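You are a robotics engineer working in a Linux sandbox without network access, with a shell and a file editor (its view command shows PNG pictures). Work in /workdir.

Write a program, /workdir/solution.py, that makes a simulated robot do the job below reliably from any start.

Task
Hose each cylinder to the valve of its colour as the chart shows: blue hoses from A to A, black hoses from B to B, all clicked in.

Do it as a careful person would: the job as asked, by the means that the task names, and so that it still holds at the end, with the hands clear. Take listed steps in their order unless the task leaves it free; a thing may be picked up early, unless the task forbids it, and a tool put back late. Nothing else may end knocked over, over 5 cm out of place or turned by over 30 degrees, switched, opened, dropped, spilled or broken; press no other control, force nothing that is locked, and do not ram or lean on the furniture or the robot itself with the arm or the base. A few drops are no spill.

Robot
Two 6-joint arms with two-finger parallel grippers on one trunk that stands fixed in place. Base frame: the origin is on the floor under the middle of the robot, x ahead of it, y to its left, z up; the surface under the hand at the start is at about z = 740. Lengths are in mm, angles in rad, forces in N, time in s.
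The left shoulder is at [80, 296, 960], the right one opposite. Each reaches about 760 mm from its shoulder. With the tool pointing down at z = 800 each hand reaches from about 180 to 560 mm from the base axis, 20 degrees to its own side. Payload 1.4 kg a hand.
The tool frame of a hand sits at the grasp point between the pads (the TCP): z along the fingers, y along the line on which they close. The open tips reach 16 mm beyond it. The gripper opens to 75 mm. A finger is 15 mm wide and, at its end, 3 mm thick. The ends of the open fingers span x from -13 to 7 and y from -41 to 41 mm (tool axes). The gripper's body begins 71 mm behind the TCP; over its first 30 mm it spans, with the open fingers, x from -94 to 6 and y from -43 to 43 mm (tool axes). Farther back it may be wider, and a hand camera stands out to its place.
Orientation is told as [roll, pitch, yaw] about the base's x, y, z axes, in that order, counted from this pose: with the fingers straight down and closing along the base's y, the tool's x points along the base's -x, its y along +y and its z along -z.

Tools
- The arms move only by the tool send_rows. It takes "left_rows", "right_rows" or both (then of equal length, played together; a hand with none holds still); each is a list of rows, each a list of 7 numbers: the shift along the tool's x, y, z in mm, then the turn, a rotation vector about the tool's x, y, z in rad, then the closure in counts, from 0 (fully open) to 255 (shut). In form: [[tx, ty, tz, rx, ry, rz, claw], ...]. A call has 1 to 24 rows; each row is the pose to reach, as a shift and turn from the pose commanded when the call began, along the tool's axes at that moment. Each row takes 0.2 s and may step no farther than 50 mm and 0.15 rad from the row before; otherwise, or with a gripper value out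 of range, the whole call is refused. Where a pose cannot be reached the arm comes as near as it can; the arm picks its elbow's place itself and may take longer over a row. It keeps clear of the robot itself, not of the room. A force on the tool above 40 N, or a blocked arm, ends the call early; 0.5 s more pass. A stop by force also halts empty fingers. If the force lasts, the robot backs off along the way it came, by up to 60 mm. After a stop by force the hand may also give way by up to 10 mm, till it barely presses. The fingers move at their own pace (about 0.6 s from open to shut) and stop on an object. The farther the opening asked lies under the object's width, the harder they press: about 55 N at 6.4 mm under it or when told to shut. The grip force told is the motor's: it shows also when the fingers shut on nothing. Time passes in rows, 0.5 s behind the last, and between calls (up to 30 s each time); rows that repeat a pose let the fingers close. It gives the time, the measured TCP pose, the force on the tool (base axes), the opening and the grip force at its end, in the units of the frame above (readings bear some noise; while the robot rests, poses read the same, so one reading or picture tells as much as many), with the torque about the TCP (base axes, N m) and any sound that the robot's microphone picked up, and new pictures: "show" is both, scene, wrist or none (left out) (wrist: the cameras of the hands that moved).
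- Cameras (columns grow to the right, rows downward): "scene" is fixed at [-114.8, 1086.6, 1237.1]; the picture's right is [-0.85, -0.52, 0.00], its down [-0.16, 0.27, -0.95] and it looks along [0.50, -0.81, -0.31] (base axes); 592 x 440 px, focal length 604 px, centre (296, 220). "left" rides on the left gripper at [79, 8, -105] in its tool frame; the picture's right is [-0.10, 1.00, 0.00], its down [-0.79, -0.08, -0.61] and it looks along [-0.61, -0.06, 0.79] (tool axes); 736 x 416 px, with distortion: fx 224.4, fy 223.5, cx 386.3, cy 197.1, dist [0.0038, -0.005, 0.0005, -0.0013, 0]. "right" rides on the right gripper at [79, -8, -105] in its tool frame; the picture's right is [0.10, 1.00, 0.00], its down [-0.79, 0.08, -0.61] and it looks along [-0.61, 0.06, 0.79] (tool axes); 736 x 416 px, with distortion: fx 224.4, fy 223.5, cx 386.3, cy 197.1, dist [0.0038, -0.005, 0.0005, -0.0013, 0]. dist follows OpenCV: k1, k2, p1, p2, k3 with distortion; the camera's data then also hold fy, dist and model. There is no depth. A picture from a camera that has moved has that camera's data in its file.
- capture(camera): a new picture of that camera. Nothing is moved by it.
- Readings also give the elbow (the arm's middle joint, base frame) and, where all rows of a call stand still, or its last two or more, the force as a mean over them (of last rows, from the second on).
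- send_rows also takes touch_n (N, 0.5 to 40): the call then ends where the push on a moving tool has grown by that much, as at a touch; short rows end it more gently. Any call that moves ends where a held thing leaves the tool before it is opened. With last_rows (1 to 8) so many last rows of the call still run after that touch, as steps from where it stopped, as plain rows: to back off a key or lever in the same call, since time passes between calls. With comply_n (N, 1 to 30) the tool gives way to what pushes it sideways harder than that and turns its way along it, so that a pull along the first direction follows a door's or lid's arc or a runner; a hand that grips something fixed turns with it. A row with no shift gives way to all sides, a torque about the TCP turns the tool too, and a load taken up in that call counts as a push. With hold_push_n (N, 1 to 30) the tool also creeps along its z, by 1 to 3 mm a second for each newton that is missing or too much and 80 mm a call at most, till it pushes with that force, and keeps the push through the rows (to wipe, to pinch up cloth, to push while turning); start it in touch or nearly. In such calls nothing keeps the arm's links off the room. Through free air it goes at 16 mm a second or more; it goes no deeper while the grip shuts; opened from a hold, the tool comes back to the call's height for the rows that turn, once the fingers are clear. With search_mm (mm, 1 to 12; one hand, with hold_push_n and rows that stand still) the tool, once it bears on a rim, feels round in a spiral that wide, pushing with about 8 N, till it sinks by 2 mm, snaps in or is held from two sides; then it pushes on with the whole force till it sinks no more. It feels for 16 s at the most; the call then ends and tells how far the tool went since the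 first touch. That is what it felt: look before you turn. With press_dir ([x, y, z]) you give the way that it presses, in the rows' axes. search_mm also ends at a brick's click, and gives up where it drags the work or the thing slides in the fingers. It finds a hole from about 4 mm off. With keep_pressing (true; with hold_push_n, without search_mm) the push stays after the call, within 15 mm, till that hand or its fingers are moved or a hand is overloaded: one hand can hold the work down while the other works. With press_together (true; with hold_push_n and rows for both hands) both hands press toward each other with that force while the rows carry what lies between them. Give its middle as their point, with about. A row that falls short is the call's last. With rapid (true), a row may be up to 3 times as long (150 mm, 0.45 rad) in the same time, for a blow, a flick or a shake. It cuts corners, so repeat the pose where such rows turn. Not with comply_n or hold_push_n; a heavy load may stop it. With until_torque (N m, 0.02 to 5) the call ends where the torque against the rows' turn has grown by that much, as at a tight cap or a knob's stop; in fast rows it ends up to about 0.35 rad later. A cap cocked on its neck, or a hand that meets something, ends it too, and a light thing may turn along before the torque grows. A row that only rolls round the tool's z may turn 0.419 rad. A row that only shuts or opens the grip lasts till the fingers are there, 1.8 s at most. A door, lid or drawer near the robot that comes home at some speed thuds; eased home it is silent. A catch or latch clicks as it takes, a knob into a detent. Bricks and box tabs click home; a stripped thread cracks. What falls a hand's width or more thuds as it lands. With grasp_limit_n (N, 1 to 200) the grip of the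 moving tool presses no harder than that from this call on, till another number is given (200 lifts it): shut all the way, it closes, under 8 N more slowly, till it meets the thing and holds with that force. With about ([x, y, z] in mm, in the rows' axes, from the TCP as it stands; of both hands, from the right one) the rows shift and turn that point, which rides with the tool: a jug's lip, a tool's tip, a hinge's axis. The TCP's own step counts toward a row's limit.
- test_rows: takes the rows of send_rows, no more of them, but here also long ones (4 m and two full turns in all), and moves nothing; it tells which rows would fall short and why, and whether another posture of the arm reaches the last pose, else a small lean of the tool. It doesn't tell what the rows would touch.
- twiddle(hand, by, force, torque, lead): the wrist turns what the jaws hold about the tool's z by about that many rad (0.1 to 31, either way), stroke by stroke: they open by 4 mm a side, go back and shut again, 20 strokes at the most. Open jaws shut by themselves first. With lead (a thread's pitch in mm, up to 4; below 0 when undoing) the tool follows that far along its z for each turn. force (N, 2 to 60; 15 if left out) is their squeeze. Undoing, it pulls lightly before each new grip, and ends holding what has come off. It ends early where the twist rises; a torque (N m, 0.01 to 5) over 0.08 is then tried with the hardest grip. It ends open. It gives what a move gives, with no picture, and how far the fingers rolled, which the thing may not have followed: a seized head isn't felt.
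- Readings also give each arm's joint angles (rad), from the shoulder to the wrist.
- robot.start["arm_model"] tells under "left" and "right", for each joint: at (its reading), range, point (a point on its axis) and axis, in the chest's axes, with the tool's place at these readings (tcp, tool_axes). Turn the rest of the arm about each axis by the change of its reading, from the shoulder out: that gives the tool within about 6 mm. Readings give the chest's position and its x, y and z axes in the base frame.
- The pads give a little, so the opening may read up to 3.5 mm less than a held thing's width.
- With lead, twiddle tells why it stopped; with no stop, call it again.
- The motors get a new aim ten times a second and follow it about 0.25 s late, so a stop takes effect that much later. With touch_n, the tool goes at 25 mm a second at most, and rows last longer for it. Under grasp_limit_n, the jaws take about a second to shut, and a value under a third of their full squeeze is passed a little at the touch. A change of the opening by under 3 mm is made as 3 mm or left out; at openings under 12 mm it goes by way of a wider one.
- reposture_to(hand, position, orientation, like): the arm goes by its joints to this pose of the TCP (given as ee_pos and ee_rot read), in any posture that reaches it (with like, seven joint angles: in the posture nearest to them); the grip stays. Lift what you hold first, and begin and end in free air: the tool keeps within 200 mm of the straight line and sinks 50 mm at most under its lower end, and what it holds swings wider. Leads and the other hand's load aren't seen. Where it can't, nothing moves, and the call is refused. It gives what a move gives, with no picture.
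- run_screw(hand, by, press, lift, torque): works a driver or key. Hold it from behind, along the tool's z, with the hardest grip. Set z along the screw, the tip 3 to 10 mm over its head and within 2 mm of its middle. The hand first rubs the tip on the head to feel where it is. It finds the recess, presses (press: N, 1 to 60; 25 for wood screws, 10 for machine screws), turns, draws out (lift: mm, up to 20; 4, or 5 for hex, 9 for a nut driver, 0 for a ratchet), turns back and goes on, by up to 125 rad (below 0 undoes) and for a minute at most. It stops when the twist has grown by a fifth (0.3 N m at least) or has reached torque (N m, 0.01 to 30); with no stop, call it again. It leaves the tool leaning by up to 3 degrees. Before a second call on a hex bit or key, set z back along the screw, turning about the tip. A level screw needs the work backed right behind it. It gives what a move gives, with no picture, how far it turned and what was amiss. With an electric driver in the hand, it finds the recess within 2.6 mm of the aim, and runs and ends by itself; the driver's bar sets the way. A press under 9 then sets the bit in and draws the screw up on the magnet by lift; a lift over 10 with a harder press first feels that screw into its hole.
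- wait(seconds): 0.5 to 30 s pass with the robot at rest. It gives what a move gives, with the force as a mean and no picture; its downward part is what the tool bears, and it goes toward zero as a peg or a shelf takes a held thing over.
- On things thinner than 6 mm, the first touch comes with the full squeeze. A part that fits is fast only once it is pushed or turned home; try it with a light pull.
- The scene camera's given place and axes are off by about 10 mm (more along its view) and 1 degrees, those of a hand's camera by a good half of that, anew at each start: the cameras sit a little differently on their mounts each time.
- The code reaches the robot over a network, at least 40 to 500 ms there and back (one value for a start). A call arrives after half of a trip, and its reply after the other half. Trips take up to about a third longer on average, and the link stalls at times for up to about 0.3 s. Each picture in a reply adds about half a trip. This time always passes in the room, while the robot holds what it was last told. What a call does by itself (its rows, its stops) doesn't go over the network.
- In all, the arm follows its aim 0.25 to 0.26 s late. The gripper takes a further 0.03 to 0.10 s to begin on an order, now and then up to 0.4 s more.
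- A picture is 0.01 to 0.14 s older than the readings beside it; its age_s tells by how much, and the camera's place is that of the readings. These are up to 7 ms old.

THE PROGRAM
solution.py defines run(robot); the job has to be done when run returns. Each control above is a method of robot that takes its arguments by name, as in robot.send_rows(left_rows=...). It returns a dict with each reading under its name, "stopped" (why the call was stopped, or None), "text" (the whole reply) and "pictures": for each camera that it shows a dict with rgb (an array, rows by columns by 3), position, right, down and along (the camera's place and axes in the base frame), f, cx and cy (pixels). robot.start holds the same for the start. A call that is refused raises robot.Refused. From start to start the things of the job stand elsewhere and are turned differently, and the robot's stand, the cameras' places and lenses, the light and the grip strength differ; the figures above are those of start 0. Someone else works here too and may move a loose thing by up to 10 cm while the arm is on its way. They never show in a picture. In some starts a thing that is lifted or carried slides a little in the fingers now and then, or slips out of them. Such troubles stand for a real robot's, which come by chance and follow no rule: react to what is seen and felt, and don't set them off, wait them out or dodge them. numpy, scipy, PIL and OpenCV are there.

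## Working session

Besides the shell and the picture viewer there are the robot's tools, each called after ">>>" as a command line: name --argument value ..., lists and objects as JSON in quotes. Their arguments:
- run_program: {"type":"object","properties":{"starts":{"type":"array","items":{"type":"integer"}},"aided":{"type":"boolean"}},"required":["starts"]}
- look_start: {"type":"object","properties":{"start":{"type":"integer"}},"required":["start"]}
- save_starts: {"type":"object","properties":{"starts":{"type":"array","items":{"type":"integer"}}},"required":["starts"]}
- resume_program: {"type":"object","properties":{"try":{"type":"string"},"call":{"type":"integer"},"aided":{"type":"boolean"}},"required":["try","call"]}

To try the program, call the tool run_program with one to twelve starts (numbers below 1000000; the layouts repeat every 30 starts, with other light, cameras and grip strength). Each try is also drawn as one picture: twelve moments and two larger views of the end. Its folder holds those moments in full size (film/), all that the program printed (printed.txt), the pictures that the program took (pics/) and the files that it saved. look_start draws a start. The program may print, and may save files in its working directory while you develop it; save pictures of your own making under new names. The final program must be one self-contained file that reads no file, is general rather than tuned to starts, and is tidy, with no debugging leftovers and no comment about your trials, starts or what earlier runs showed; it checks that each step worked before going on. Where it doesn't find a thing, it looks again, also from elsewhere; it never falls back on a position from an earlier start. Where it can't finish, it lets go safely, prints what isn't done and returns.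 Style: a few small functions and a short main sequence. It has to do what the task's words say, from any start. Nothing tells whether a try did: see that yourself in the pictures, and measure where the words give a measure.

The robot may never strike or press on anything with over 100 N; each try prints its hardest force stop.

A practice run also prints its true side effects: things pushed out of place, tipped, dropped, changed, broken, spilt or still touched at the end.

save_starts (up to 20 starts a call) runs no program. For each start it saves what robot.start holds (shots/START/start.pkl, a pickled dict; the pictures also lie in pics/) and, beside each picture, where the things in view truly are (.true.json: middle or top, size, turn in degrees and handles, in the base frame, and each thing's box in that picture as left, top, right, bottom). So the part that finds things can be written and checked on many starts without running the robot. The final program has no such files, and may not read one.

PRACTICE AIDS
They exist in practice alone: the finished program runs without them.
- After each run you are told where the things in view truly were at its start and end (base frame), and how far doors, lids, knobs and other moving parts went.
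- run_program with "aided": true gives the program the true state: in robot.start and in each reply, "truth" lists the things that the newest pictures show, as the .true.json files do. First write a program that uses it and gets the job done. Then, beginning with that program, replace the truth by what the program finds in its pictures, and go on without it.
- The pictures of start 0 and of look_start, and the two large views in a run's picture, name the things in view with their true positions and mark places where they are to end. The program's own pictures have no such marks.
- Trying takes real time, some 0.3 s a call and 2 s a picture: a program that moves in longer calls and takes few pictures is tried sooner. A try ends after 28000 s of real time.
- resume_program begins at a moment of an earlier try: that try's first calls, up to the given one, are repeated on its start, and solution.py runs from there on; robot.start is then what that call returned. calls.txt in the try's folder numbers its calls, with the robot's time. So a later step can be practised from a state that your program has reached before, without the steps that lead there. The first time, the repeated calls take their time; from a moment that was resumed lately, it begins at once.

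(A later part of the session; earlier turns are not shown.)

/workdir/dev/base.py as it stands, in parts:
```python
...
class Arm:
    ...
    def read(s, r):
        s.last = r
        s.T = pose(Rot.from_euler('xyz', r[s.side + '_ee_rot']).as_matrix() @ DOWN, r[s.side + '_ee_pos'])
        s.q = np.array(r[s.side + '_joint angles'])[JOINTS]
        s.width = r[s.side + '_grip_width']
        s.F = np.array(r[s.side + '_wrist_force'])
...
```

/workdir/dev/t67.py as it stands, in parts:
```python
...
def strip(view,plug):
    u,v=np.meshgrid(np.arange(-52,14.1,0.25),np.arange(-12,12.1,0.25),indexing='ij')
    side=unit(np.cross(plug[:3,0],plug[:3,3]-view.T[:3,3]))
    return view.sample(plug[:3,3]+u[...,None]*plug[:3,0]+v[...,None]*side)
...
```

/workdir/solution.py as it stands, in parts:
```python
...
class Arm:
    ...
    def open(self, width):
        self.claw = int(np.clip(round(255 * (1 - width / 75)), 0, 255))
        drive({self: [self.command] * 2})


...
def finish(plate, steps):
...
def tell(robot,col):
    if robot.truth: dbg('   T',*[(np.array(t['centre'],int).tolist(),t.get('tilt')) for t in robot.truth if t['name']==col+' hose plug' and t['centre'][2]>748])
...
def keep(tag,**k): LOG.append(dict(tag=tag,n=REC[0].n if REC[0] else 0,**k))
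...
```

```bash
cd /workdir/dev; cat f_fetch.py g_take.py
```

```text
# ---------------------------------------------------------------- fetching a hose from the table

PICK_SLANT = np.radians(56)
# The way of a hand that lays down a hose held by its bend, as mm toward the plugs and up: the legs stay taut.
LAYING = ((0, 200), (210, 200), (190, 175), (110, 155), (45, 110), (12, 55), (0, 10))


class NoHose(Mishap):
    """Both hands have searched the table in vain."""


class Grip:
    """A plug between the fingers: its pose in the tool frame, and the side to which its hose bends."""

    def __init__(self, plug, bend):
        plug[1, 3] = 0
        self.plug, self.first, self.bend, self.fits = plug, plug, bend, 0

    @property
    def slant(self):
        """The angle between the plug and the fingers."""
        return np.arctan2(self.plug[0, 0], self.plug[2, 0])

    def check(self, arm, view):
        """Corrects the plug's place by its outline, unless a hose hides it."""
        side = unit(np.cross(self.first[:3, 0], (self.first - arm.eye())[:3, 3]))
        fits = outline_fits(view, arm.tool @ self.first, arm.tool[:3, :3] @ side, arm.width)
        if fits.max() > 0.31:
            self.fits = self.fits / 2 + fits - 0.01 * abs(np.arange(len(fits))[:, None] / 4 - 10)
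            along, across = np.array(np.unravel_index(self.fits.argmax(), fits.shape)) / 4 - [10, 4]
            self.plug = shift(across * side) @ self.first @ shift(along, 0, 0)
        self.quality='q%.2f%s'%(fits.max(),(inv(self.first)@self.plug)[:2,3].round(1)) #dbg


def grasp(plug, slant, depth, along=-24.0, roll=0.0):
    """Tool pose(s) with the camera on the nipple's side and the plug's axis so deep past the TCP."""
    return plug @ turn(0, roll) @ shift(along, 0, 0) @ aim([0, 0, 0], np.pi, slant - np.pi / 2) @ shift(0, 0, -depth)


def heading_of(plug):
    return np.arctan2(plug[1, 0], plug[0, 0])


def level(heading):
    return np.stack([np.cos(heading), np.sin(heading), 0 * heading], -1)


def trace_hose(view, tube, plug, steps=44):
    """Follows a lying hose from its plug round the bend: points 7 mm apart, and its heading at each."""
    turns = np.arange(-4, 5) * 0.09
    points, headings = apply(plug, [[[COLLAR, 0, -3.5]]]), np.full((1, 1), heading_of(plug) + np.pi)
    scores = np.zeros(1)
    for k in range(steps):
        ahead = headings[:, -1:] + turns
        spots = points[:, -1:] + 7 * level(ahead)
        gain = scores[:, None] + view.sample(spots, tube) - (1.5 if 14 <= k < 34 else 8) * turns ** 2
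        old, new = np.unravel_index(np.argsort(-gain, None)[:400], gain.shape)
        points, headings = np.c_["1", points[old], spots[old, new, None]], np.c_[headings[old], ahead[old, new]]
        scores = gain[old, new]
    return points[0], headings[0]


class Look:
    """A picture of the table with its lying plugs of one colour, and maps of such hose and of bare mat."""

    def __init__(self, view, colour, centre, half):
        maps, disc = materials(view, colour), cv2.getStructuringElement(cv2.MORPH_ELLIPSE, (13, 13))
        on_mat = ramp(cv2.morphologyEx(maps[..., MAT], cv2.MORPH_CLOSE, disc), 0.8, 1)
        line = ramp(cv2.morphologyEx(np.log(blur(view.rgb[..., 1], 0.8) + 4), cv2.MORPH_BLACKHAT, disc), 0.08, 0.33)
        self.view, self.bare = view, np.minimum(maps[..., MAT], 1 - line)
        self.tube = blur(maps[..., TUBE] if colour == "blue" else np.maximum(line, maps[..., TUBE]) * on_mat, 1.0)
        found = find_plugs([view], [maps], centre, half, 0.6)[:10]
        self.plugs = [refine_plug([view], [maps], plug, flat_on_table) for _, plug in found]
        self.hoses = []

    def clutter(self, plug):
        """Square millimetres of other things where the fingers come down beside a plug."""
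        across = np.outer([-1, 1], np.arange(12, 21, 2))
        return 4 * ramp(1 - beside(self.view, self.bare, plug, *choices(np.arange(-60, -19, 2), across)), 0.4, 0.8).sum()


class Lying:
    """A hose on the table, traced in a picture from one of its plugs."""

    def __init__(self, look, plug):
        view, self.look, self.plug, self.clutter = look.view, look, plug, look.clutter(plug)
        self.points, self.headings = trace_hose(view, look.tube, plug)
        turned = self.headings[32] - self.headings[0]
        self.bend, self.seen = np.sign(turned), view.sample(self.points, look.tube) > 0.35
        self.whole = abs(turned) > 1.0 and self.seen[:33].mean() > 0.8
        self.neat = self.whole and 1.9 < abs(turned) < 3.45 and abs(self.headings[14] - self.headings[0]) < 1.1
        gaps = np.outer([-1, 1], 5 + norm(plug[:3, 3] - view.T[:3, 3]) / 50 + np.array([0, 4, 8])).reshape(6, 1, 1)
        self.alone = view.sample(self.points + gaps * level(self.headings + np.pi / 2), look.bare).min(0) > 0.35
        self.crossed = (~self.alone).sum() > 3
        self.cost = plug[0, 3] + 2 * min(self.clutter, 100) + 300 * (1 - self.alone.mean()) + 150 * (not self.neat)

    def crosses(self, other):
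        """Whether its trace cuts that of another hose."""
        gaps = norm(self.points[:, None] - other.points)
        cuts = (gaps < 5) & (abs(np.sin(self.headings[:, None] - other.headings)) > 0.4) & self.seen[:, None] & other.seen
        return other.whole and cuts.any() and (gaps.min(1) < 15).mean() < 0.6

    def shared(self):
        """Which of its points lie on the traces of more than two plugs: there two hoses look like one."""
        return sum((norm(self.points[:, None] - other.points).min(1) < 9) & other.whole for other in self.look.hoses) > 2


def pick_poses(plug):
    """Poses to look at a lying plug closely, to hover over it and to grip it."""
    return np.stack([grasp(plug @ shift(back, 0, up), PICK_SLANT, 16.5, -19) for back, up in ((-55, 22), (0, 22), (0, 0))], -3)


def pick_room(arm, plate, plug):
    return arm.room(pick_poses(plug), plate.boxes[1:]).min(-1)


def pick(arm, plate, colour, hose):
    """Takes a lying plug after a close look at it."""
    close = pick_poses(hose.plug)[0]
    arm.open(23)
    arm.travel(arm.near(shift(50 * UP) @ close, plate.boxes, 5), plate.boxes)
    arm.move(close)
    look = Look(arm.view(), colour, apply(hose.plug, [-34, 0, 0]), 20)
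    plug = min(look.plugs, key=lambda plug: norm(plug[:3, 3] - hose.plug[:3, 3]), default=None)
    if plug is None or plug[:3, 0] @ hose.plug[:3, 0] < 0.8 or pick_room(arm, plate, plug) < 2:
        raise Mishap("the plug was not where it had been seen")
    _, over, down = pick_poses(plug)
    arm.move(over)
    arm.settle(over, 1.0)
    arm.move(shift(-5 * UP) @ down, step=8)
    arm.open(0)
    miss = (arm.tool - down)[:3, 3]
    dbg('pick', arm.side, plug[:3, 3].round(), 'clutter %.0f %.0f' % (hose.clutter, look.clutter(plug)), 'miss', miss.round(1), arm.width, arm.force)
    if not (11.6 < arm.width < 15.5 and miss[2] < 1.5):
        raise Mishap("the fingers missed the lying plug")
    arm.grip = Grip(inv(down) @ plug, hose.bend)
    arm.move(*(arm.near(shift(z * UP) @ down, plate.boxes, 5) for z in (60, 170)), step=15)


def free_places(arm, plate, looks, bend):
    """Poses for the plug of a hose to be laid anew: on bare mat and easy to pick, the best first."""
    x, y, heading = choices(np.arange(210, 380, 30), np.arange(60, 400, 40), (1.5, 1.8, 2.1))
    plugs = plug_at(x, arm.sign * y, -arm.sign * heading, np.pi / 2)
    along, across = choices(np.arange(-215, 36, 5), np.arange(-30, 96, 5))
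    area = apply(plugs, np.c_[along, -bend * across, 0 * along - 5])
    taken = np.max([look.view.sample(area, look.bare) for look in looks], 0) < 0.5
    room = np.min([pick_room(arm, plate, plugs @ turn(2, off)) for off in (-0.3, 0.3)], 0)
    cost = taken @ np.where(along > -90, 3, 1) + 10 * np.maximum(15 - room, 0) + abs(y - 250) / 4
    return plugs[np.argsort(cost)[:12]]


def at_rest(plug, bend):
    """Points and headings, as in a trace, of a hose that lies in its natural U from this plug."""
    headings = heading_of(plug) + np.pi + bend * np.pi * ramp(np.arange(33), 17, 31)
    return apply(plug, [COLLAR + 7, 0, 0]) + 7 * np.cumsum(level(headings), 0), headings


def plan_drag(arm, plate, looks, hose, tried):
    """Poses to pinch a lying hose, to carry it hanging to a free place and to draw it out there; None if out of reach."""
    k, flip, lean = choices(np.arange(2, 32), (0, np.pi), np.arange(-3, 7) * 0.15)

    def pinching(points, headings):
        return aim(np.c_[points[k, :2], TABLE_Z + 16 * np.cos(lean) + 3 * abs(np.sin(lean))], headings[k] + flip, lean)
    pinch, crowded = pinching(hose.points, hose.headings), ~(hose.alone[k - 1] & hose.alone[k] & hose.alone[k + 1])
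    cost = 4 * abs(k - 24) + 20 * abs(lean) + 100 * crowded + 70 * hose.shared()[k] + 300 * ~hose.seen[k] + 100 * failures(hose.points[k], tried)
    for place in free_places(arm, plate, looks, hose.bend):
        down = pinching(*at_rest(place, hose.bend))
        way = [shift(out * place[:3, 0] + up * UP) @ down for out, up in LAYING]
        best = arm.best_of(np.stack([shift(12 * UP) @ pinch, shift(40 * UP) @ pinch, *way], 1), cost, plate.boxes, 4)
        if best is not None and cost[best] < 300:
            return pinch[best], [T[best] for T in way]
    return None


def drag(arm, plate, pinch, way):
    """Lays a hose anew."""
    arm.open(25)
    arm.travel(shift(40 * UP) @ pinch, plate.boxes)
    arm.move(shift(15 * UP) @ pinch)
    arm.settle(shift(15 * UP) @ pinch, 1.0)
    arm.move(shift(-2.5 * UP) @ pinch, step=6)
    arm.settle(pinch, 4.0, 2)
    arm.open(0)
    dbg('pinch', arm.side, pinch[:3, 3].round(), (arm.tool - pinch)[:3, 3].round(1), arm.width, arm.force, 'to', way[-1][:3, 3].round())
    if arm.width < 2.5:
        raise Mishap("the fingers missed the hose")
    arm.move(shift(40 * UP) @ pinch, step=15)
    for T in way[:2]:
        arm.travel(T, plate.boxes, 22)
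    arm.robot.wait(seconds=1.0)
    arm.move(*way[2:], step=14)
    arm.open(25)
    arm.move(arm.near(shift(50 * UP) @ arm.tool, plate.boxes, 5))


def failures(points, tried):
    """How often the fingers have already gone to these points."""
    return sum(norm((points - spot)[..., :2]) < 12 for spot in tried)


def survey(arm, plate, colour, looks, x, y, lean):
    """Adds a look at the table from over a spot; tells the hoses that show in it."""
    arm.travel(arm.near(aim([x, y, 950], arm.heading([x, y]) / 2, lean), plate.boxes), plate.boxes)
    look = Look(arm.view(), colour, arm.tool[:3, 3] + [100, 0, 0], 280)
    look.hoses = [Lying(look, plug) for plug in look.plugs]
    looks.append(look)
    for h in look.hoses: dbg('  plug', h.plug[:3, 3].round(), round(np.degrees(heading_of(h.plug))), 'clutter %.0f seen %.2f alone %.2f turn %.0f' % (h.clutter, h.seen.mean(), h.alone.mean(), np.degrees(h.headings[32] - h.headings[0])), h.neat, 'X' * int(h.crossed), 'room %.0f' % pick_room(arm, plate, h.plug))
    return look.hoses


def fetch(plate, colour, tried, fussy=True):
    """Ends with a hose of this colour hanging from one hand by a plug, or laid anew where that can be done."""
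    own = plate.arms[colour != "blue"]
    for arm in (own, own.other):
        s, looks, hoses = arm.sign, [], []
        y = plate.place[1] * 0.6 + s * 320
        park(arm.other, plate)
        arm.open(75)
        for k, spot in enumerate(((260, y, 0), (370, y, 0), (470, y, 0.25), (260, s * 80, 0), (330, y + s * 170, 0.1),
                                  (500, y - s * 90, 0.5), (490, y + s * 100, 0.45), (260, y + s * 90, -0.25))):
            hoses = sorted(hoses + survey(arm, plate, colour, looks, *spot), key=lambda hose: hose.cost)
            for hose in hoses:
                crossed = hose.crossed or any(map(hose.crosses, hoses))
                if ((hose.neat or hose.whole and len(tried) > 3 or not fussy) and hose.clutter < 30
                        and (not crossed or k > 2 or k > 1 and len(tried) > 1)
                        and not failures(hose.plug[:3, 3], tried) and pick_room(arm, plate, hose.plug) > 8):
                    tried.append(hose.plug[:3, 3])
                    return pick(arm, plate, colour, hose)
            for hose in hoses if k > 1 else ():
                poses = (hose.whole or not fussy and hose.seen[:10].all()) and plan_drag(arm, plate, looks, hose, tried)
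                if poses:
                    tried.append(poses[0][:3, 3])
                    return drag(arm, plate, *poses)
    if fussy:
        return fetch(plate, colour, tried, False)
    raise NoHose("no " + colour + " hose was found within reach")


# ---------------------------------------------------------------- getting both ends into the hands

TAKE_SLANT = np.radians(59)  # at less slant the gripper's body would push the hose away
TAKE_DEPTH, HELD_DEPTH = 7.0, 10.0  # a standing plug gives way a little toward the fingertips
STANDING_TILT = np.radians(11)  # the hose draws the free plug's top at least so far toward the holding hand


def standing_spot(arm, plate):
    """Where the free plug of the held hose is to stand, so that both legs are just in front of the plate."""
    farther = arm.sign * arm.grip.bend
    return np.array([max(plate.place[0] - 165 + 30 * farther, 250 + 20 * farther), 0, TABLE_Z])


def stand(arm, plate):
    """Stands the free plug of the held hose on its nipple; tells about where it is."""
    s, side, spot = arm.sign, -arm.sign * arm.grip.bend, standing_spot(arm, plate)

    def holding(y, z):
        return aim(spot + [62 * side, s * y, z], -s * np.pi / 2, arm.grip.slant)
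    height = max(arm.tool[2, 3] - TABLE_Z, 200)
    if s * arm.tool[1, 3] > 150:
        arm.travel(arm.near(holding(300 + max(0, s * plate.place[1]), height), plate.boxes), plate.boxes, 25)
    if height > 250:
        arm.travel(arm.near(holding(30, height), plate.boxes, 0), plate.boxes, 25)
    arm.travel(arm.near(holding(30, 165), plate.boxes, 0), plate.boxes, 15)
    arm.robot.wait(seconds=1.5)
    arm.move(holding(30, 90), holding(50, 60), step=8)
    return spot


def find_standing(arm, plate, colour, spot):
    """Measures the plug that stands near a spot from three sides."""
    arm.open(75)
    views = []
    for yaw in (-0.55, 0.55, 0):
        T = shift(spot) @ turn(2, yaw - arm.sign * np.pi / 2) @ aim([-75, 0, 125], 0, 0.3)
        arm.travel(arm.near(T, plate.boxes, 8), plate.boxes)
        keep('look',st=state(plate),side=arm.side,what='stand',spot=spot) #dbg
        views.append(arm.view())
    maps = [materials(view, colour) for view in views]
    found = find_plugs(views, maps, spot, 75, 0.6, np.radians([7, 15, 25, 35]),
                       arm.sign * np.pi / 2 + np.array([-1.5, 1.6]))
    dbg('  standing', [(round(f[0], 2), f[1][:3, 3].round().tolist()) for f in found[:3]]); tell(arm.robot, colour)

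    def lifted(plug):
        return plug[2, 3] - plug_at(0, 0, 0, np.arccos(np.clip(-plug[2, 0], -1, 1)))[2, 3]

    def prior(plug):
        more = arm.sign * plug[1, 0] - STANDING_TILT
        return [lifted(plug) / 1.2, more / (0.1 if more > 0 else 0.01)]
    for _, plug in found[:1]:
        plug = refine_plug(views, maps, refine_plug(views, maps, plug, prior, 40), prior, 40)
        sight = plug[:3, 3] - views[-1].T[:3, 3]
        dbg('  lifted', lifted(plug))
        if abs(lifted(plug)) < 12 and norm((plug - arm.other.tool)[:2, 3]) > 40:
            return shift(-sight / sight[2] * lifted(plug)) @ plug
    arm.other.grip.bend *= -1
    raise Mishap("the free plug was not seen standing")


def take(arm, plate, colour, spot):
    """Grips the standing plug from the side; where room is short, the closing fingers right it a little."""
    plug = find_standing(arm, plate, colour, spot)
    middle, (righting, roll) = apply(plug, [-24, 0, 0]), choices(np.arange(-8, 9) * 0.025, np.arange(0, 6.28, 0.05))
    plugs = shift(middle) @ turn(1, righting) @ shift(-middle) @ plug
    at = grasp(plugs, TAKE_SLANT, TAKE_DEPTH, roll=roll)
    poses = np.stack([at @ shift(15, 0, -35), at], 1)
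    in_hoses = np.maximum(-arm.room(poses, plate.boxes).min(1), 0)
    cost = 100 * norm(at[:, :2, 1] - [arm.sign, 0]) + 3 * in_hoses + abs(righting / 0.04) ** 3
    best = arm.best_of(poses, cost, plate.solid, 2)
    if best is None:
        raise Mishap("the free plug is out of reach")
    before, at = poses[best]
    arm.open(32)
    arm.travel(before, plate.boxes, 25)
    arm.settle(before, 1.5)
    arm.move(at, step=8)
    arm.settle(at, 1.5, 2)
    plug = inv(arm.tool) @ plugs[best]
    arm.open(0)
    dbg('take', arm.side, (arm.tool @ plug)[:3, 3].round(1), 'axis', (arm.tool @ plug)[:3, 0], 'miss', untwist(inv(at) @ arm.tool).round(2), righting[best].round(3), arm.width)
    if not 11.3 < arm.width < 16.5:
        let_go(arm)
        raise Mishap("the fingers missed the free plug")
    arm.grip = Grip(plug, arm.other.grip.bend)


def let_go(arm):
    arm.grip = None
    arm.open(28)
    arm.move(arm.tool @ shift(0, 0, -25), shift(60 * UP) @ arm.tool @ shift(0, 0, -25), step=15)


def put_down(arm, plate):
    """Stands the held hose on the table and lets it sink over like a gate, so that it is not kinked."""
    spot = shift(standing_spot(arm, plate)[0] - 62 * arm.sign * arm.grip.bend, arm.sign * 350, TABLE_Z) @ turn(2, -arm.sign * np.pi / 2)
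    arm.travel(arm.near(spot @ holding_at(arm.grip, 0, [0, 0, 140]), plate.boxes, 0), plate.boxes, 20)
    arm.move(*(spot @ holding_at(arm.grip, tilt, [40 * tilt, 0, 12 + 30 * np.cos(tilt)]) for tilt in np.linspace(0, 1.57, 7)), step=12)
    let_go(arm)
```

```bash
cd /workdir/dev; cat h_insert.py i_main.py x_help.py z_dev.py build.sh
```

```text
# ---------------------------------------------------------------- plugging in

GRIPPER = np.array([[[-94, -43, -190], [6, 43, -58]], [[-45, -18, -58], [7, 18, 16]], [[6, -15, -135], [105, 15, -100]]])
BLOCKS = np.array([[x, 20, 16, 165] for x in (-56, 0, 56)])  # middles and half sizes of the rows on the plate
STRAIGHT_ELBOW = -1.02  # beyond this the arm neither yields nor feels well
# Where a plug may come down, counted from its port, so that the hand then pushes fitted hoses aside rather than down.
DESCENTS = np.array([[0, 0, 0], [-45, 0, 0], [-30, 30, 0], [-30, -30, 0], [0, 32, 0], [0, -32, 0]])


def at_port(port, yaw):
    return shift(PORTS[port]) @ turn(2, yaw)


def holding_at(grip, tilt, offset):
    """The tool's pose (port frame) that has the plug's tip at an offset, the plug tilted with its top forward."""
    T = aim([0, 0, 0], 0, grip.slant - tilt)
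    return shift(offset - (T @ grip.plug)[..., :3, 3]) @ T


class Plugging:
    """An arm that brings its plug to a port; offsets count from the port, with x pointing away from the hand."""

    def __init__(self, arm, plate, port, yaw, lean, *descent):
        self.arm, self.port, self.on_plate, self.descent = arm, port, at_port(port, yaw), np.array(descent)
        self.frame, self.tilt, self.upright = plate.T @ self.on_plate, arm.grip.slant - lean, 0.012
        self.lead, self.landed, self.clicked = np.zeros(6), 0.0, False

    @property
    def plug(self):
        return self.arm.tool @ self.arm.grip.plug

    @property
    def tip(self):
        return (inv(self.frame) @ self.plug)[:3, 3]

    @property
    def sunk(self):
        """How far the tip is below where it touched down."""
        return self.landed - self.plug[2, 3]

    def pose(self, tilt, offset):
        return self.frame @ holding_at(self.arm.grip, tilt, offset)

    def aims(self, tilt, offset, force=(0, 0, 0)):
        return self.arm.aims(self.pose(tilt, offset), self.arm.grip.plug, self.frame[:3, :3] @ force) + self.lead

    def play(self, aims):
        drive({self.arm: list(frames(self.arm.base, np.array(aims))[-1])}, pressing=True)
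        text = self.arm.reply["text"]
        self.clicked = (self.clicked or "snap" in text) and not re.search(r"\bpop\b", text)

    def ease(self, goal, rows=3, shake=0):
        """Goes to these aims, and shakes the joints there with so many strokes."""
        start = joints(self.arm.base, self.arm.command)
        rows = max(rows, int(norm(goal - start) / 0.06) + 1)
        self.play([*np.linspace(start, goal, rows + 1)[1:], *shaken(goal, shake)])

    def look(self):
        """Corrects where the port is taken to be, and the plug in the fingers."""
        view = self.arm.view()
        self.arm.grip.check(self.arm, view)
        T = self.on_plate @ inv(self.frame) @ view.T
        for reach in (8.0, 3.0):
            ports, pixels = trace_ports(view, T, reach, half_hidden=self.port)
            if len(ports):
                T = camera_from_ports(view, T, ports, pixels, 2, 0.015)
        self.frame = view.T @ inv(T) @ self.on_plate
        self.ports=ports; keep('hover', side=self.arm.side, frame=self.frame, T=view.T, plug=self.plug) #dbg

    def land(self, aside, press):
        """Sets the tilted nipple down beyond the hole; the joints get a lead against hoses that push the hand off."""
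        over = np.array([11, aside, 7])
        log = [] #dbg
        for _ in range(4):
            self.ease(self.aims(self.tilt, over), 2, 2)
            self.look()
            log.append(self.tip.round(1)) #dbg
            if norm(self.tip - over) < 4.5:
                break
            if not self.arm.reply["stopped"]:
                self.lead = np.clip(self.lead + 0.8 * (self.aims(self.tilt, over) - self.lead - self.arm.q), -0.08, 0.08)
        self.ease(self.aims(self.tilt, over * [1, 1, 0], -UP))
        self.ease(self.aims(self.tilt, over * [1, 1, 0], -press * UP), 2)
        self.look()
        self.landed = self.plug[2, 3]
        dbg('land', self.arm.side, *log, self.lead.round(2), self.arm.grip.quality, self.arm.width, len(self.ports), '' if self.port in self.ports else 'PORT NOT SEEN')

    def seat(self, aside, press):
        """Draws the nipple back over the port till it drops in, and rights it there; tells whether it sank."""
        top, least, sideways, stalls = self.tip[2], 2 + press / 4, 0.0, 0
        pull, hole = least, np.clip(-2.4 * (top + 0.85), -5, 3)  # the landing's height tells the error along the line of sight
        log = ['hole %.1f' % hole, str(self.tip.round(1))] #dbg
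        for _ in range(22):
            last = self.tip
            way = unit([-max(last[0] - hole, 3), 1.2 * (aside - last[1]), 0])
            self.ease(self.aims(self.tilt, last + 1.5 * way, pull * way + [0, sideways, -press]), 1)
            self.look()
            left, moved = self.tip[0] - hole, (self.tip - last) @ way
            log.append('%.1f:%s%s' % (pull, self.tip.round(1), '' if self.port in self.ports else '?')) #dbg
            stalls = stalls + 1 if moved < 0.5 else 0
            pull += 0.5 * (moved < 1.5)
            sideways += 0.25 * np.clip(aside - self.tip[1], -2, 2) * (moved < 1.5)
            dipped = stalls and left < 4.5 and self.tip[2] < top - 0.7
            if dipped or stalls > 1 and left < 2.5 and pull > least + 1.2 or left < -7 or pull > 10:
                break
        if -7 < left < 5:
            self.ease(self.aims(self.tilt, self.tip - UP, pull / 2 * way - 9 * UP), 1)
            self.ease(self.aims(self.upright, self.tip - 2 * UP, -9 * UP), 5, 4)
            if 1 < self.sunk < 3:
                self.pulse(self.upright, 17)
        dbg('drag', self.arm.side, round(np.degrees(self.arm.grip.slant)), *log, 'press %.1f side %.1f upright %.1f' % (press, sideways, self.sunk))
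        return self.sunk > 2.5 and norm(self.tip[:2] - [hole, 0]) < 7

    def find_hole(self):
        for aside, press in ((0, 4), (0, 6), (1.2, 5), (-1.2, 5), (0, 7)):
            self.land(aside, press)
            if not -4.7 < self.tip[2] < 4.5:  # the plug does not sit in the fingers as it is taken to
                dbg('MISHAP landed at', self.tip)
                break
            if self.seat(aside, press):
                return True
            self.lift()
        return False

    def pulse(self, tilt, peak):
        """Pushes the seated plug, as hard as the arm's aims have room for; near the trunk a little outward as well."""
        rows = []
        self.peak = (0, 0) #dbg
        for push in np.minimum([12, 16, 19, 22, peak - 1, peak, 20, 14, 8], peak):
            aims = np.array([self.aims(tilt, self.tip - 2 * UP, out * self.frame[0, :3] - push * UP) for out in range(7)])
            free = self.arm.room(frames(self.arm.base, aims)[-1]) > -2
            if free.any() or push < 15:
                rows.append(aims[free.argmax()])
                self.peak = max(self.peak, (int(push), int(free.argmax()))) #dbg
        self.play(rows)

    def snap(self):
        """Pushes till it clicks; the plug latches only when quite upright, so the tilt follows the way that it sinks."""
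        depths, step, seat = {}, 0, self.tip
        while len(depths) < 5 and not self.clicked and (len(depths) < 2 or max(depths.values()) > 4):
            tilt = self.upright + 0.055 * step
            if depths:
                self.ease(self.aims(tilt, self.tip - UP, -8 * UP), 2, 2)
            tip = self.tip #dbg
            self.pulse(tilt, min(25 + len(depths), 28))
            depths[step] = self.sunk
            dbg('pulse', self.arm.side, round(np.degrees(tilt), 1), '%d+%d' % self.peak, tip.round(1), self.tip.round(1), 'sunk %.1f' % self.sunk, self.clicked)
            if norm((self.tip - seat)[:2]) > 6 or self.sunk > 15:  # it has jumped out, or slid in the fingers
                break
            low, high = min(depths), max(depths)
            step = low - 1 if low > -3 and (depths[low] + 0.5 * low >= depths[high] + 0.5 * high or high > 1) else high + 1
        self.upright = np.clip(self.upright + 0.03 * max(depths, key=depths.get, default=0), -0.05, 0.09)
        return self.clicked

    def push_home(self):
        """Tells whether the seated plug clicked in, at once or after being lifted out and seated anew."""
        if not self.snap():
            self.lift()
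            if not (self.find_hole() and self.snap()):
                return False
        self.unload()
        return True

    def unload(self):
        self.ease(self.aims(self.arm.grip.slant - np.arccos(-self.arm.tool[2, 2]), self.tip + 3 * UP))

    def lift(self):
        self.unload()
        for pull in range(6, 22, 2):
            if self.clicked:
                self.play([self.aims(self.upright, self.tip, pull * UP)])
        self.ease(self.aims(0.1, self.tip * [1, 1, 0] + 16 * UP), 3, 2)


def bending(poses, points, sinking):
    """How sharply a hose has to give way to the gripper in each row of poses, whichever way it does so best."""
    c = apply(inv(poses), points)[..., None, :]
    low, high = c - GRIPPER[:, 0] + 4, GRIPPER[:, 1] + 4 - c
    hit = row, step, point, _ = np.nonzero((np.minimum(low, high) > 0).all(-1))
    T, harms = poses[row, step], np.zeros((5, len(poses)))
    ahead = unit(T[:, :3, 2] * [1, 1, 0])
    trapped = sinking & (((points[point] - T[:, :3, 3]) * ahead).sum(-1) < 10)
    for harm, angle in zip(harms, np.radians([-90, -45, 0, 45, 90])):
        way = np.einsum("ni,nij->nj", apply(turn(2, angle), ahead), T[:, :3, :3])
        escape = (np.where(way > 0, high[hit], low[hit]) / (abs(way) + 1e-6)).min(-1)
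        ease = np.where(trapped, 1 + np.cos(angle), 1 - np.cos(angle) / 2)
        np.maximum.at(harm, row, escape * ease * (100 / points[point, 2]) ** 1.5)
    return harms.min(0)


def stances(arm, plate, port, other_port, hoses):
    """Yaws, leans and descents for a hand at a port, and what speaks against each: alone, and with each hose in place."""
    swerve, lean, k = choices(np.radians(np.arange(-40, 111, 5)), np.radians([38, 42, 46]), range(len(DESCENTS)))
    yaw, tilt, descent = arm.sign * (swerve - np.pi / 2), TAKE_SLANT - lean, DESCENTS[k]
    grip = Grip(inv(grasp(np.eye(4), TAKE_SLANT, HELD_DEPTH)), 0)
    ways = [holding_at(grip, 0 * tilt, [0, 0, -10]), holding_at(grip, tilt, [12, 0, 0])]
    ways += [holding_at(grip, tilt * (170 - z) / 156, descent + z * UP) for z in range(14, 171, 26)]
    poses = at_port(port, yaw)[:, None] @ np.stack(ways, 1)
    other = plate.T @ at_port(other_port, arm.sign * np.pi / 2) @ ways[1][0]
    room = arm.room(plate.T @ poses, plate.solid[2:], other)
    pushing = arm.room(arm.tool_at(arm.aims(plate.T @ poses[:, 0], grip.plug, [5, 0, -22])), (), other)
    camera = apply(poses[:, 0], [[90, 0, -116]])
    over_block = (abs(camera[..., :2] - BLOCKS[:, :2]) < BLOCKS[:, 2:] + 16).all(-1).any(-1)
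    stretched = STRAIGHT_ELBOW - arm.joints_for(plate.T @ poses[:, :3])[..., 2].min(1)
    tight = np.maximum([([12, 20, 20] - room[:, :3]).max(1), 1 - room.min(1) / 5, -4 * pushing, 70 * stretched], 0)
    alone = 3000 * over_block + 2 * (tight ** 2).sum(0) + 60 * swerve ** 2 + 100 * ((tilt.max() - tilt) / 0.07) ** 3 + norm(descent)
    return np.c_[yaw, lean, descent], alone, {
        hose: bending(poses[:, :2], arch(hose), False) ** 2
        + np.mean([bending(poses[:, 2:], arch(hose, sway), True) ** 2 for sway in (-35, 0, 35)], 0) for hose in hoses}


def plan(plate, hoses):
    """Orders the hoses, each with a stance for both hands, so that the hands keep clear of those plugged before."""
    ends = {port: stances(arm, plate, port, other, hoses) for hose in hoses for arm, port, other in zip(plate.arms, hose, hose[::-1])}

    def best(port, before):
        stance, alone, with_hose = ends[port]
        cost = alone + sum(with_hose[hose] for hose in before)
        return cost.min(), *stance[cost.argmin()]

    def steps(order):
        return np.array([[best(port, order[:k]) for port in hose] for k, hose in enumerate(order)])
    order = min(permutations(hoses), key=lambda order: (steps(order)[..., 0] ** 2).sum())
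    dbg('plan', *['%d,%d '%h+'/'.join('%d@%d%s%s'%(c,round(np.degrees(y)),'*'*int(t>0.7),'[%d,%d]'%(u,v) if u or v else '') for c,y,t,u,v,_ in x)+' |' for h,x in zip(order,steps(order))])
    return list(zip(order, steps(order)[..., 1:]))


def raised(T, z):
    return shift(max(0, z - T[2, 3]) * UP) @ T


def withdraw(arm, plate, side):
    """Takes a hand out from under the hoses toward a side and up; where one holds it, it tips forward till that slides off."""
    edge, lean = arm.tool @ shift(-94, 0, -85), np.arccos(-arm.tool[2, 2])
    back = -unit(edge[:3, 2] * [1, 1, 0])

    def tipped(pitch, away, aside):
        return shift(away * back + (6 + away / 2) * UP) @ edge @ turn(1, pitch) @ shift(94, aside, 85)
    arm.creep(tipped(0.2, 5, 0))
    for pitch, away, aside in ((0.2, 10, 45 * side), (lean / 2, 30, 70 * side), (lean, 45, 70 * side),
                               *((lean + 0.4, 45, y) for y in (70 * side, 50, -50))):
        low = arm.near(tipped(pitch, away, aside), plate.solid[2:], 3)
        arm.creep(low)
        if arm.creep(arm.near(raised(low, plate.place[2] + 180), plate.solid)):
            return
        dbg('withdraw', arm.side, '%d/%d' % (np.degrees(pitch), aside))
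        arm.other.view(); arm.view() #dbg
    raise Mishap("the " + arm.side + " hand is caught in a hose")


def failing_end(ends):
    """Seats both plugs and then pushes both home; tells the end at which that fails, if any."""
    try:
        return next((end for step in (Plugging.find_hole, Plugging.push_home) for end in ends if not step(end)), None)
    except Mishap:
        dbg('MISHAP a plug slipped out')
        return min(ends, key=lambda end: bool(end.arm.grip))


def carry(arms, poses, step=25):
    drive({arm: arm.line(T, step=step, angle=0.08) for arm, T in zip(arms, poses)})


def plug_in(plate, hose, stances):
    """Brings both held plugs to their ports and clicks them in; failing that, one hand has the hose in front again."""
    ends = [Plugging(arm, plate, port, *stance) for arm, port, stance in zip(plate.arms, hose, stances)]
    height = 170 if plate.hoses else 50
    front = [shift(0, end.arm.sign * 15, 0) @ raised(end.arm.tool, plate.place[2] + height + 20) for end in ends]
    carry(plate.arms, front)
    carry(plate.arms, [end.pose(0, end.descent + height * UP) for end in ends])
    keep('top', st=state(plate)) #dbg
    for arm in plate.arms:
        arm.grip.check(arm, arm.view())
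    dbg('top', *[a.grip.quality for a in plate.arms])
    carry(plate.arms, [end.pose(end.tilt, end.descent + [5, 0, 16]) for end in ends], 20)
    keep('over', st=state(plate)) #dbg
    failed = failing_end(sorted(ends, key=lambda end: end.arm.grip.plug[2, 3]))
    if not failed:
        plate.hoses.append(hose)
    for end in ends:
        if failed and end.arm.grip:
            end.lift()
        else:
            end.arm.grip = None
            end.arm.open(28)
    keep('open', st=state(plate)) #dbg
    for end in sorted(ends[::1 if PORT_IS_A[hose[0]] else -1], key=lambda end: bool(end.arm.grip)):
        withdraw(end.arm, plate, np.sign(end.descent[1]))
    if failed:
        carry(plate.arms, [raised(T, plate.place[2] + 210) for T in front])
        let_go(failed.arm)
        raise Mishap("a plug did not go into its port")


# ---------------------------------------------------------------- the job

def attempt(step, *arguments):
    """Runs a step that may fail; tells the mishap, if there was one."""
    try:
        step(*arguments)
    except Mishap as mishap:
        pass  # print
        dbg('MISHAP', mishap)
        return mishap
    return None


def rise(arm, plate):
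    """Lifts a hand clear of the hoses; it keeps a plug that it holds well, and nothing else."""
    if not arm.grip and arm.claw > 200:
        arm.open(25)
    z = plate.place[2] + (250 if arm.grip and arm.tool[0, 3] > plate.place[0] - 80 else 170)
    if arm.tool[2, 3] < z - 30:
        arm.move(arm.near(raised(arm.tool, z), plate.solid, 0), step=25)


def regrip(holder, plate, colour, misses):
    """Gets the free plug into the other hand; where that keeps failing, the hose is laid down to be picked anew."""
    park(holder.other, plate)
    if misses > 3:
        return put_down(holder, plate)
    take(holder.other, plate, colour, stand(holder, plate))


def connect(plate, hose, stances):
    """Fits one hose, going on from whatever the hands hold after a mishap."""
    colour, tried, misses, searches = colour_of(hose), [], 0, 0
    for _ in range(30):
        holders = [arm for arm in plate.arms if arm.grip]
        misses = misses + 1 if len(holders) == 1 else 0
        keep('step', st=state(plate)); dbg('STEP', hose, colour, [a.side for a in holders]) #dbg
        if len(holders) == 2:
            mishap = attempt(plug_in, plate, hose, stances)
        elif holders:
            mishap = attempt(regrip, holders[0], plate, colour, misses)
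        else:
            mishap = attempt(fetch, plate, colour, tried)
        for arm in plate.arms if mishap else ():
            attempt(rise, arm, plate)
        searches += isinstance(mishap, NoHose)
        if hose in plate.hoses or searches > 1:
            return
        if robot_time() > TLIMIT: raise TimeoutError #dbg
    for arm in plate.arms:
        if arm.grip and (arm.other.grip or attempt(put_down, arm, plate)):
            attempt(let_go, arm)


def colour_of(hose):
    return "blue" if PORT_IS_A[hose[0]] else "black"


def open_ports(plate):
    """The ports that a last look from both sides shows empty."""
    empty = set()
    for arm in plate.arms:
        attempt(park, arm.other, plate)
        T = aim(apply(plate.T, [0, arm.sign * 150, 200]), -arm.sign * np.pi / 2, 0.2)
        attempt(lambda: arm.travel(arm.near(T, plate.boxes), plate.boxes))
        view = arm.view()
        empty.update(trace_ports(view, inv(plate.T) @ view.T, 6.0)[0])
    return empty


def run(robot):
    try:
        plate = learn_plate(make_arms(robot))
        steps = plan(plate, plate.wanted())
    except Mishap as mishap:
        print("Not done: no hose is fitted, as", mishap)
        return
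    keep('cal', st=state(plate)); dbg('plate', plate.place, plate.rms, len(plate.sightings)) #dbg
    finish(plate, steps)


def finish(plate, steps):
    for hose, stances in steps:
        connect(plate, hose, stances)
        dbg('DONE', hose, hose in plate.hoses)
    empty = open_ports(plate)
    dbg('NOTE empty', *empty)
    for arm in plate.arms:
        attempt(park, arm, plate)
    for hose, _ in steps:
        if hose not in plate.hoses or empty.intersection(hose):
            print("Not done: the", colour_of(hose), "hose of the", ("near", "middle", "far")[hose[0] // 4], "valve")


def state(plate):
    return dict(place=plate.place.copy(),err=[a.error.copy() for a in plate.arms],mount=[a.mount for a in plate.arms],q=[a.q for a in plate.arms],w=[a.width for a in plate.arms],cmd=[a.command for a in plate.arms],
      grip=[a.grip and dict(plug=a.grip.plug.copy(),bend=a.grip.bend) for a in plate.arms],hoses=list(plate.hoses),chart=plate.chart,colours=np.nanmedian(plate.colours,0))
def things(robot,name): return [t for t in robot.truth or [] if t['name']==name]
def tell(robot,col):
    if robot.truth: dbg('   T',*[(np.array(t['centre'],int).tolist(),t.get('tilt')) for t in robot.truth if t['name']==col+' hose plug' and t['centre'][2]>748])
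def look(plate,arm,col,tag=''):
    keep('look',st=state(plate),side=arm.side,what=tag); v=arm.view(); dbg('look',tag,arm.side,arm.tool[:3,3].round(1),arm.width); tell(arm.robot,col); return v
TLIMIT=1e9
def robot_time(): return REC[0].t


import pickle, time, traceback
np.set_printoptions(precision=3, suppress=True, linewidth=220)
LOG=[]; NOTES=[]; REC=[None]
def dbg(*a):
    r=REC[0]
    NOTES.append(('[%d %.0fs] '%(r.n,r.t) if r else '')+' '.join(str(round(x,2)) if isinstance(x,float) else str(x) for x in a))
def keep(tag,**k): LOG.append(dict(tag=tag,n=REC[0].n if REC[0] else 0,**k))
class Rec:
    def __init__(s,robot):
        s.r=robot; s.n=0; s.t=0; s.start=dict(robot.start); s.Refused=robot.Refused; s.truth=s.start.get('truth')
        s.start.setdefault('arm_model',MODEL)
        LOG.append(s.slim(s.start,'start',{}))
    def slim(s,r,name,kw):
        d={k:v for k,v in r.items()}; d['call']=name; d['n']=s.n; d['kw']=kw
        if 'pictures' in d: d['pictures']={c:{**p,'rgb':cv2.imencode('.png',p['rgb'])[1]} for c,p in d['pictures'].items()}
        return d
    def __getattr__(s,name):
        def f(**kw):
            r=getattr(s.r,name)(**kw); s.n+=1; s.t=r.get('t',s.t)
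            if r.get('truth'): s.truth=r['truth']
            LOG.append(s.slim(r,name,kw))
            extra=[l for l in r['text'].split('\n') if not l.startswith(('left_','right_','chest','t:','stops so far','left joints','right joints'))]
            if extra and name!='capture': dbg('  >>',' | '.join(extra)[:300])
            return r
        return f
_run=run
def run(robot):
    REC[0]=Rec(robot); t0=time.process_time()
    try: _run(REC[0])
    except Exception: NOTES.append(traceback.format_exc()); print(traceback.format_exc().strip().split('\n')[-1][:80])
    finally:
        NOTES.append('cpu %.0f'%(time.process_time()-t0))
        pickle.dump(LOG,open('log.pkl','wb')); open('notes.txt','w').write('\n'.join(NOTES)+'\n')
#!/bin/sh
cd /workdir/dev; cat "$@" model.py z_dev.py > ../solution.py; python3 -m py_compile ../solution.py; date
```

```bash
cd /workdir/dev; cat > final.py <<'EOF'
"""Builds the tidy, self-contained solution.py from the sources."""
import re, sys, ast
parts = "a_geom b_kin c_arm d_plate e_plugs f_fetch g_take h_insert i_main".split()
text = open("head.txt").read() + "".join(open(p + ".py").read() for p in parts)
out = []
for line in text.split("\n"):
    s = line.strip()
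    if s.endswith("#dbg") or re.match(r"(dbg|keep|tell)\(", s) or re.match(r"(if|for) .*: dbg\(", s):
        continue
    out.append(line.replace("pass  # print", 'print("Mishap:", mishap)'))
text = "\n".join(out)
text = text.replace("    finish(plate, steps)\n\n\ndef finish(plate, steps):\n", "")
text = text.rstrip() + "\n"
ast.parse(text)
for word in ("dbg", "keep(", "tell(", "TLIMIT", "truth", "pickle", "open('", "robot_time"):
    assert word not in text, word
open(sys.argv[1] if len(sys.argv) > 1 else "../solution.py", "w").write(text)
print(len(text.split("\n")), "lines; longest", max(map(len, text.split("\n"))))
EOF
cat > head.txt <<'EOF'
"""Hoses each cylinder to the valve of its colour: blue hoses from A to A, black hoses from B to B.

The hands first look at the plate from many sides, which places it, tells its colours and calibrates the arms.
Then, for each hose: one hand picks a plug from the table and stands the other plug on its nipple, the other hand
takes that one, and both feel their plugs into the ports and push until they click.
Lengths are in mm, angles in rad and forces in N.
"""
EOF
python3 final.py /tmp/final_try.py; python3 -m pyflakes /tmp/final_try.py 2>&1 | head; python3 -m pycodestyle --max-line-length=140 /tmp/final_try.py 2>&1 | head -30; grep -l Traceback ../runs/05[0-7]_*/notes.txt | while read f; do echo $f $(grep -A30 Traceback $f | grep -E '^[A-Za-z]*Error' ); done; tail -50 /tmp/final_try.py
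```

```text
1464 lines; longest 145
python3.13: No module named pyflakes
python3.13: No module named pycodestyle
../runs/051_start96/notes.txt TimeoutError
../runs/052_start113/notes.txt TimeoutError
../runs/052_start71/notes.txt TimeoutError
../runs/052_start74/notes.txt TimeoutError
../runs/052_start81/notes.txt TimeoutError
../runs/053_start123/notes.txt TimeoutError
../runs/053_start124/notes.txt TimeoutError
../runs/053_start127/notes.txt TimeoutError
../runs/053_start136/notes.txt TimeoutError
../runs/053_start71/notes.txt TimeoutError
../runs/055_start127/notes.txt TimeoutError
../runs/055_start140/notes.txt TimeoutError
../runs/055_start142/notes.txt TimeoutError
../runs/055_start144/notes.txt TimeoutError
../runs/055_start146/notes.txt TimeoutError
../runs/056_start152/notes.txt TimeoutError
../runs/056_start158/notes.txt TimeoutError
../runs/056_start160/notes.txt TimeoutError
../runs/056_start164/notes.txt TimeoutError
../runs/056_start166/notes.txt TimeoutError
../runs/056_start170/notes.txt TimeoutError
../runs/057_start187/notes.txt TimeoutError
    for _ in range(30):
        holders = [arm for arm in plate.arms if arm.grip]
        misses = misses + 1 if len(holders) == 1 else 0
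        if len(holders) == 2:
            mishap = attempt(plug_in, plate, hose, stances)
        elif holders:
            mishap = attempt(regrip, holders[0], plate, colour, misses)
        else:
            mishap = attempt(fetch, plate, colour, tried)
        for arm in plate.arms if mishap else ():
            attempt(rise, arm, plate)
        searches += isinstance(mishap, NoHose)
        if hose in plate.hoses or searches > 1:
            return
    for arm in plate.arms:
        if arm.grip and (arm.other.grip or attempt(put_down, arm, plate)):
            attempt(let_go, arm)


def colour_of(hose):
    return "blue" if PORT_IS_A[hose[0]] else "black"


def open_ports(plate):
    """The ports that a last look from both sides shows empty."""
    empty = set()
    for arm in plate.arms:
        attempt(park, arm.other, plate)
        T = aim(apply(plate.T, [0, arm.sign * 150, 200]), -arm.sign * np.pi / 2, 0.2)
        attempt(lambda: arm.travel(arm.near(T, plate.boxes), plate.boxes))
        view = arm.view()
        empty.update(trace_ports(view, inv(plate.T) @ view.T, 6.0)[0])
    return empty


def run(robot):
    try:
        plate = learn_plate(make_arms(robot))
        steps = plan(plate, plate.wanted())
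    except Mishap as mishap:
        print("Not done: no hose is fitted, as", mishap)
        return
    for hose, stances in steps:
        connect(plate, hose, stances)
    empty = open_ports(plate)
    for arm in plate.arms:
        attempt(park, arm, plate)
    for hose, _ in steps:
        if hose not in plate.hoses or empty.intersection(hose):
            print("Not done: the", colour_of(hose), "hose of the", ("near", "middle", "far")[hose[0] // 4], "valve")
```

```bash
cd /workdir/dev; python3 t108.py 057 188 202 204 183 2>&1 | tail -60; cat t108.py | head -40
```

```text
188 315:l18/2(w13.4)
202
204
183
# true plug (centre, tilt) against the model at each picture after the first take of hose (1,11)
from t42 import *
import re
for s in sys.argv[2:]:
    d=sys.argv[1]+'_start'+s; L=pickle.load(open(f'/workdir/runs/{d}/log.pkl','rb')); st=[r for r in L if r.get('tag')=='cal'][0]['st']; arms=offline_arms(G,L,st); arm=arms[0]
    tops=[r for r in L if r.get('tag')=='top' and r['st']['hoses']]
    if not tops: continue
    top=tops[0]; plug=top['st']['grip'][0]['plug']; out=[]; last=None
    for r in L:
        if r.get('call') in('send_rows','wait'): arm.note(r)
        if r['n']<=top['n']: continue
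        if r.get('tag') in('open',) or len(out)>12: break
        if r.get('truth') and r.get('pictures'):
            P=arm.tool@plug; c=apply(P,[-19,0,0]); t=min((t for t in r['truth'] if 'black hose plug' in t['name']),key=lambda t:np.linalg.norm(t['centre']-c),default=None)
            if t and np.linalg.norm(t['centre']-c)<30:
                o='%s%.0f/%d'%(list(r['pictures'])[0][0],np.degrees(np.arccos(-P[2,0])),t['tilt'])
                if o!=last: out.append('%d:%s(w%.1f)'%(r['n'],o,arm.width)); last=o
    print(s,*out)
```

```bash
cd /workdir/runs/057_start187; ls | head; ls pics | head -8; ls pics | wc -l; head -c 2500 calls.txt; echo; tail -5 calls.txt | cut -c1-400; df -h /workdir | tail -1; du -sh /workdir/runs; cat > /workdir/dev/lint.py <<'EOF'
import ast, sys, builtins, re
src=open(sys.argv[1]).read(); tree=ast.parse(src)
defined=set(); 
for n in ast.walk(tree):
    if isinstance(n,(ast.FunctionDef,ast.ClassDef)): defined.add(n.name)
    elif isinstance(n,ast.Name) and isinstance(n.ctx,ast.Store): defined.add(n.id)
    elif isinstance(n,ast.arg): defined.add(n.arg)
    elif isinstance(n,ast.alias): defined.add((n.asname or n.name).split('.')[0])
    elif isinstance(n,ast.ExceptHandler) and n.name: defined.add(n.name)
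loads={n.id for n in ast.walk(tree) if isinstance(n,ast.Name) and isinstance(n.ctx,ast.Load)}
attrs={n.attr for n in ast.walk(tree) if isinstance(n,ast.Attribute) and isinstance(n.ctx,ast.Load)}
print('undefined',loads-defined-set(dir(builtins)))
print('unused',defined-loads-attrs)
print('attrs unused',{n.attr for n in ast.walk(tree) if isinstance(n,ast.Attribute) and isinstance(n.ctx,ast.Store)}-attrs)
for f in ast.walk(tree):
    if isinstance(f,ast.FunctionDef):
        st={n.id for n in ast.walk(f) if isinstance(n,ast.Name) and isinstance(n.ctx,ast.Store)}|{a.arg for a in f.args.args}
        ld={n.id for n in ast.walk(f) if isinstance(n,ast.Name) and isinstance(n.ctx,ast.Load)}
        if st-ld-{'_','self'}: print(f.name,'unused locals',st-ld-{'_','self'})
for i,l in enumerate(src.split('\n')):
    if len(l)>140: print('long',i+1,len(l))
print([ (i+1) for i,l in enumerate(src.split('\n')) if l.rstrip()!=l])
print('triple blank', len(re.findall(r'\n\n\n\n',src)))
EOF
python3 /workdir/dev/lint.py /tmp/final_try.py
```

```text
calls.txt
film
film.png
log.pkl
notes.txt
pics
printed.txt
solution.py
000_left.json
000_left.png
000_right.json
000_right.png
000_scene.json
000_scene.png
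005_left.json
005_left.png
468
1 2.8 s send_rows
2 5.7 s send_rows
3 9.0 s send_rows
4 9.3 s capture
5 12.3 s send_rows
6 12.7 s capture
7 16.1 s send_rows
8 16.4 s capture
9 20.2 s send_rows
10 20.5 s capture
11 26.6 s send_rows
12 26.9 s capture
13 29.6 s send_rows
14 29.9 s capture
15 32.2 s send_rows
16 32.5 s capture
17 34.8 s send_rows
18 35.1 s capture
19 40.0 s send_rows
20 43.3 s send_rows
21 43.6 s capture
22 47.7 s send_rows
23 48.0 s capture
24 51.1 s send_rows
25 51.5 s capture
26 54.6 s send_rows
27 54.9 s capture
28 58.4 s send_rows
29 58.8 s capture
30 61.4 s send_rows
31 61.7 s capture
32 67.8 s send_rows
33 69.4 s send_rows
34 69.9 s capture
35 72.5 s send_rows
36 72.9 s capture
37 75.3 s send_rows
38 75.7 s capture
39 78.2 s send_rows
40 78.5 s capture
41 82.7 s send_rows
42 91.9 s send_rows
43 93.8 s send_rows
44 94.1 s capture
45 98.1 s send_rows
46 102.0 s send_rows
47 103.4 s send_rows
48 103.7 s capture
49 105.4 s send_rows
50 106.6 s send_rows
51 107.9 s send_rows
52 109.7 s send_rows
53 111.1 s send_rows
54 114.8 s send_rows
55 120.6 s send_rows
56 126.3 s send_rows
57 128.1 s send_rows
58 132.5 s send_rows
59 134.9 s wait
60 138.9 s send_rows
61 140.1 s send_rows
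62 145.5 s send_rows
63 145.8 s capture
64 149.1 s send_rows
65 149.5 s capture
66 151.8 s send_rows
67 152.1 s capture
68 154.3 s send_rows
69 156.7 s send_rows
70 158.0 s send_rows
71 160.0 s send_rows
72 161.2 s send_rows
73 162.5 s send_rows
74 163.9 s send_rows
75 165.7 s send_rows
76 168.6 s send_rows
77 169.0 s capture
78 169.5 s capture
79 171.7 s send_rows
80 173.5 s send_rows
81 173.9 s capture
82 175.8 s send_rows
83 177.2 s send_rows
84 177.5 s capture
85 179.2 s send_rows
86 179.6 s capture
87 181.1 s send_rows
88 181.4 s capture
89 183.0 s send_rows
90 183.3 s capture
91 184.8 s send_rows
92 185.1 s capture
93 186.6 s send_rows
94 186.9 s capture
95 188.5 s send_rows
96 188.8 s capture
97 190.2 s send_rows
98 190.5 s capture
99 192.0 s send_rows
100 195.8 s send_rows
101 197.6 s send_rows
102 198.1 s capture
103 200.0 s send_rows
104 201.4 s send_rows
105 201.8 s capture
106 203.5 s send_rows
107 203.8 s capture
108 205.3 s send_rows
109 205.6 s capture
110 207.1 s send_rows
111 207.4 s capture
112 208.9 s send_rows
113 209.3 s capture
114 210.8 s send_rows
115 211.1 s capture
116 212.6 s send_rows
117 215.8 s send_rows
118 218.5 s send_rows
119 220.2 s send_rows
120 222.8 s send_rows
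121 224.5 s send_rows
122 225.9 s send_rows
123 227.3 s send_rows
124 228.4 s send_rows
125 229.6 s send
1074 1744.3 s send_rows
1075 1746.1 s send_rows
1076 1747.5 s send_rows
1077 1748.9 s send_rows
1078 1751.6 s send_rows
/dev/vda        252G   25G   57G  30% /
22G	/workdir/runs
undefined set()
unused {'__init__', '_', 'run', 'wrap'}
attrs unused set()
long 537 145
long 939 145
[]
triple blank 0
```

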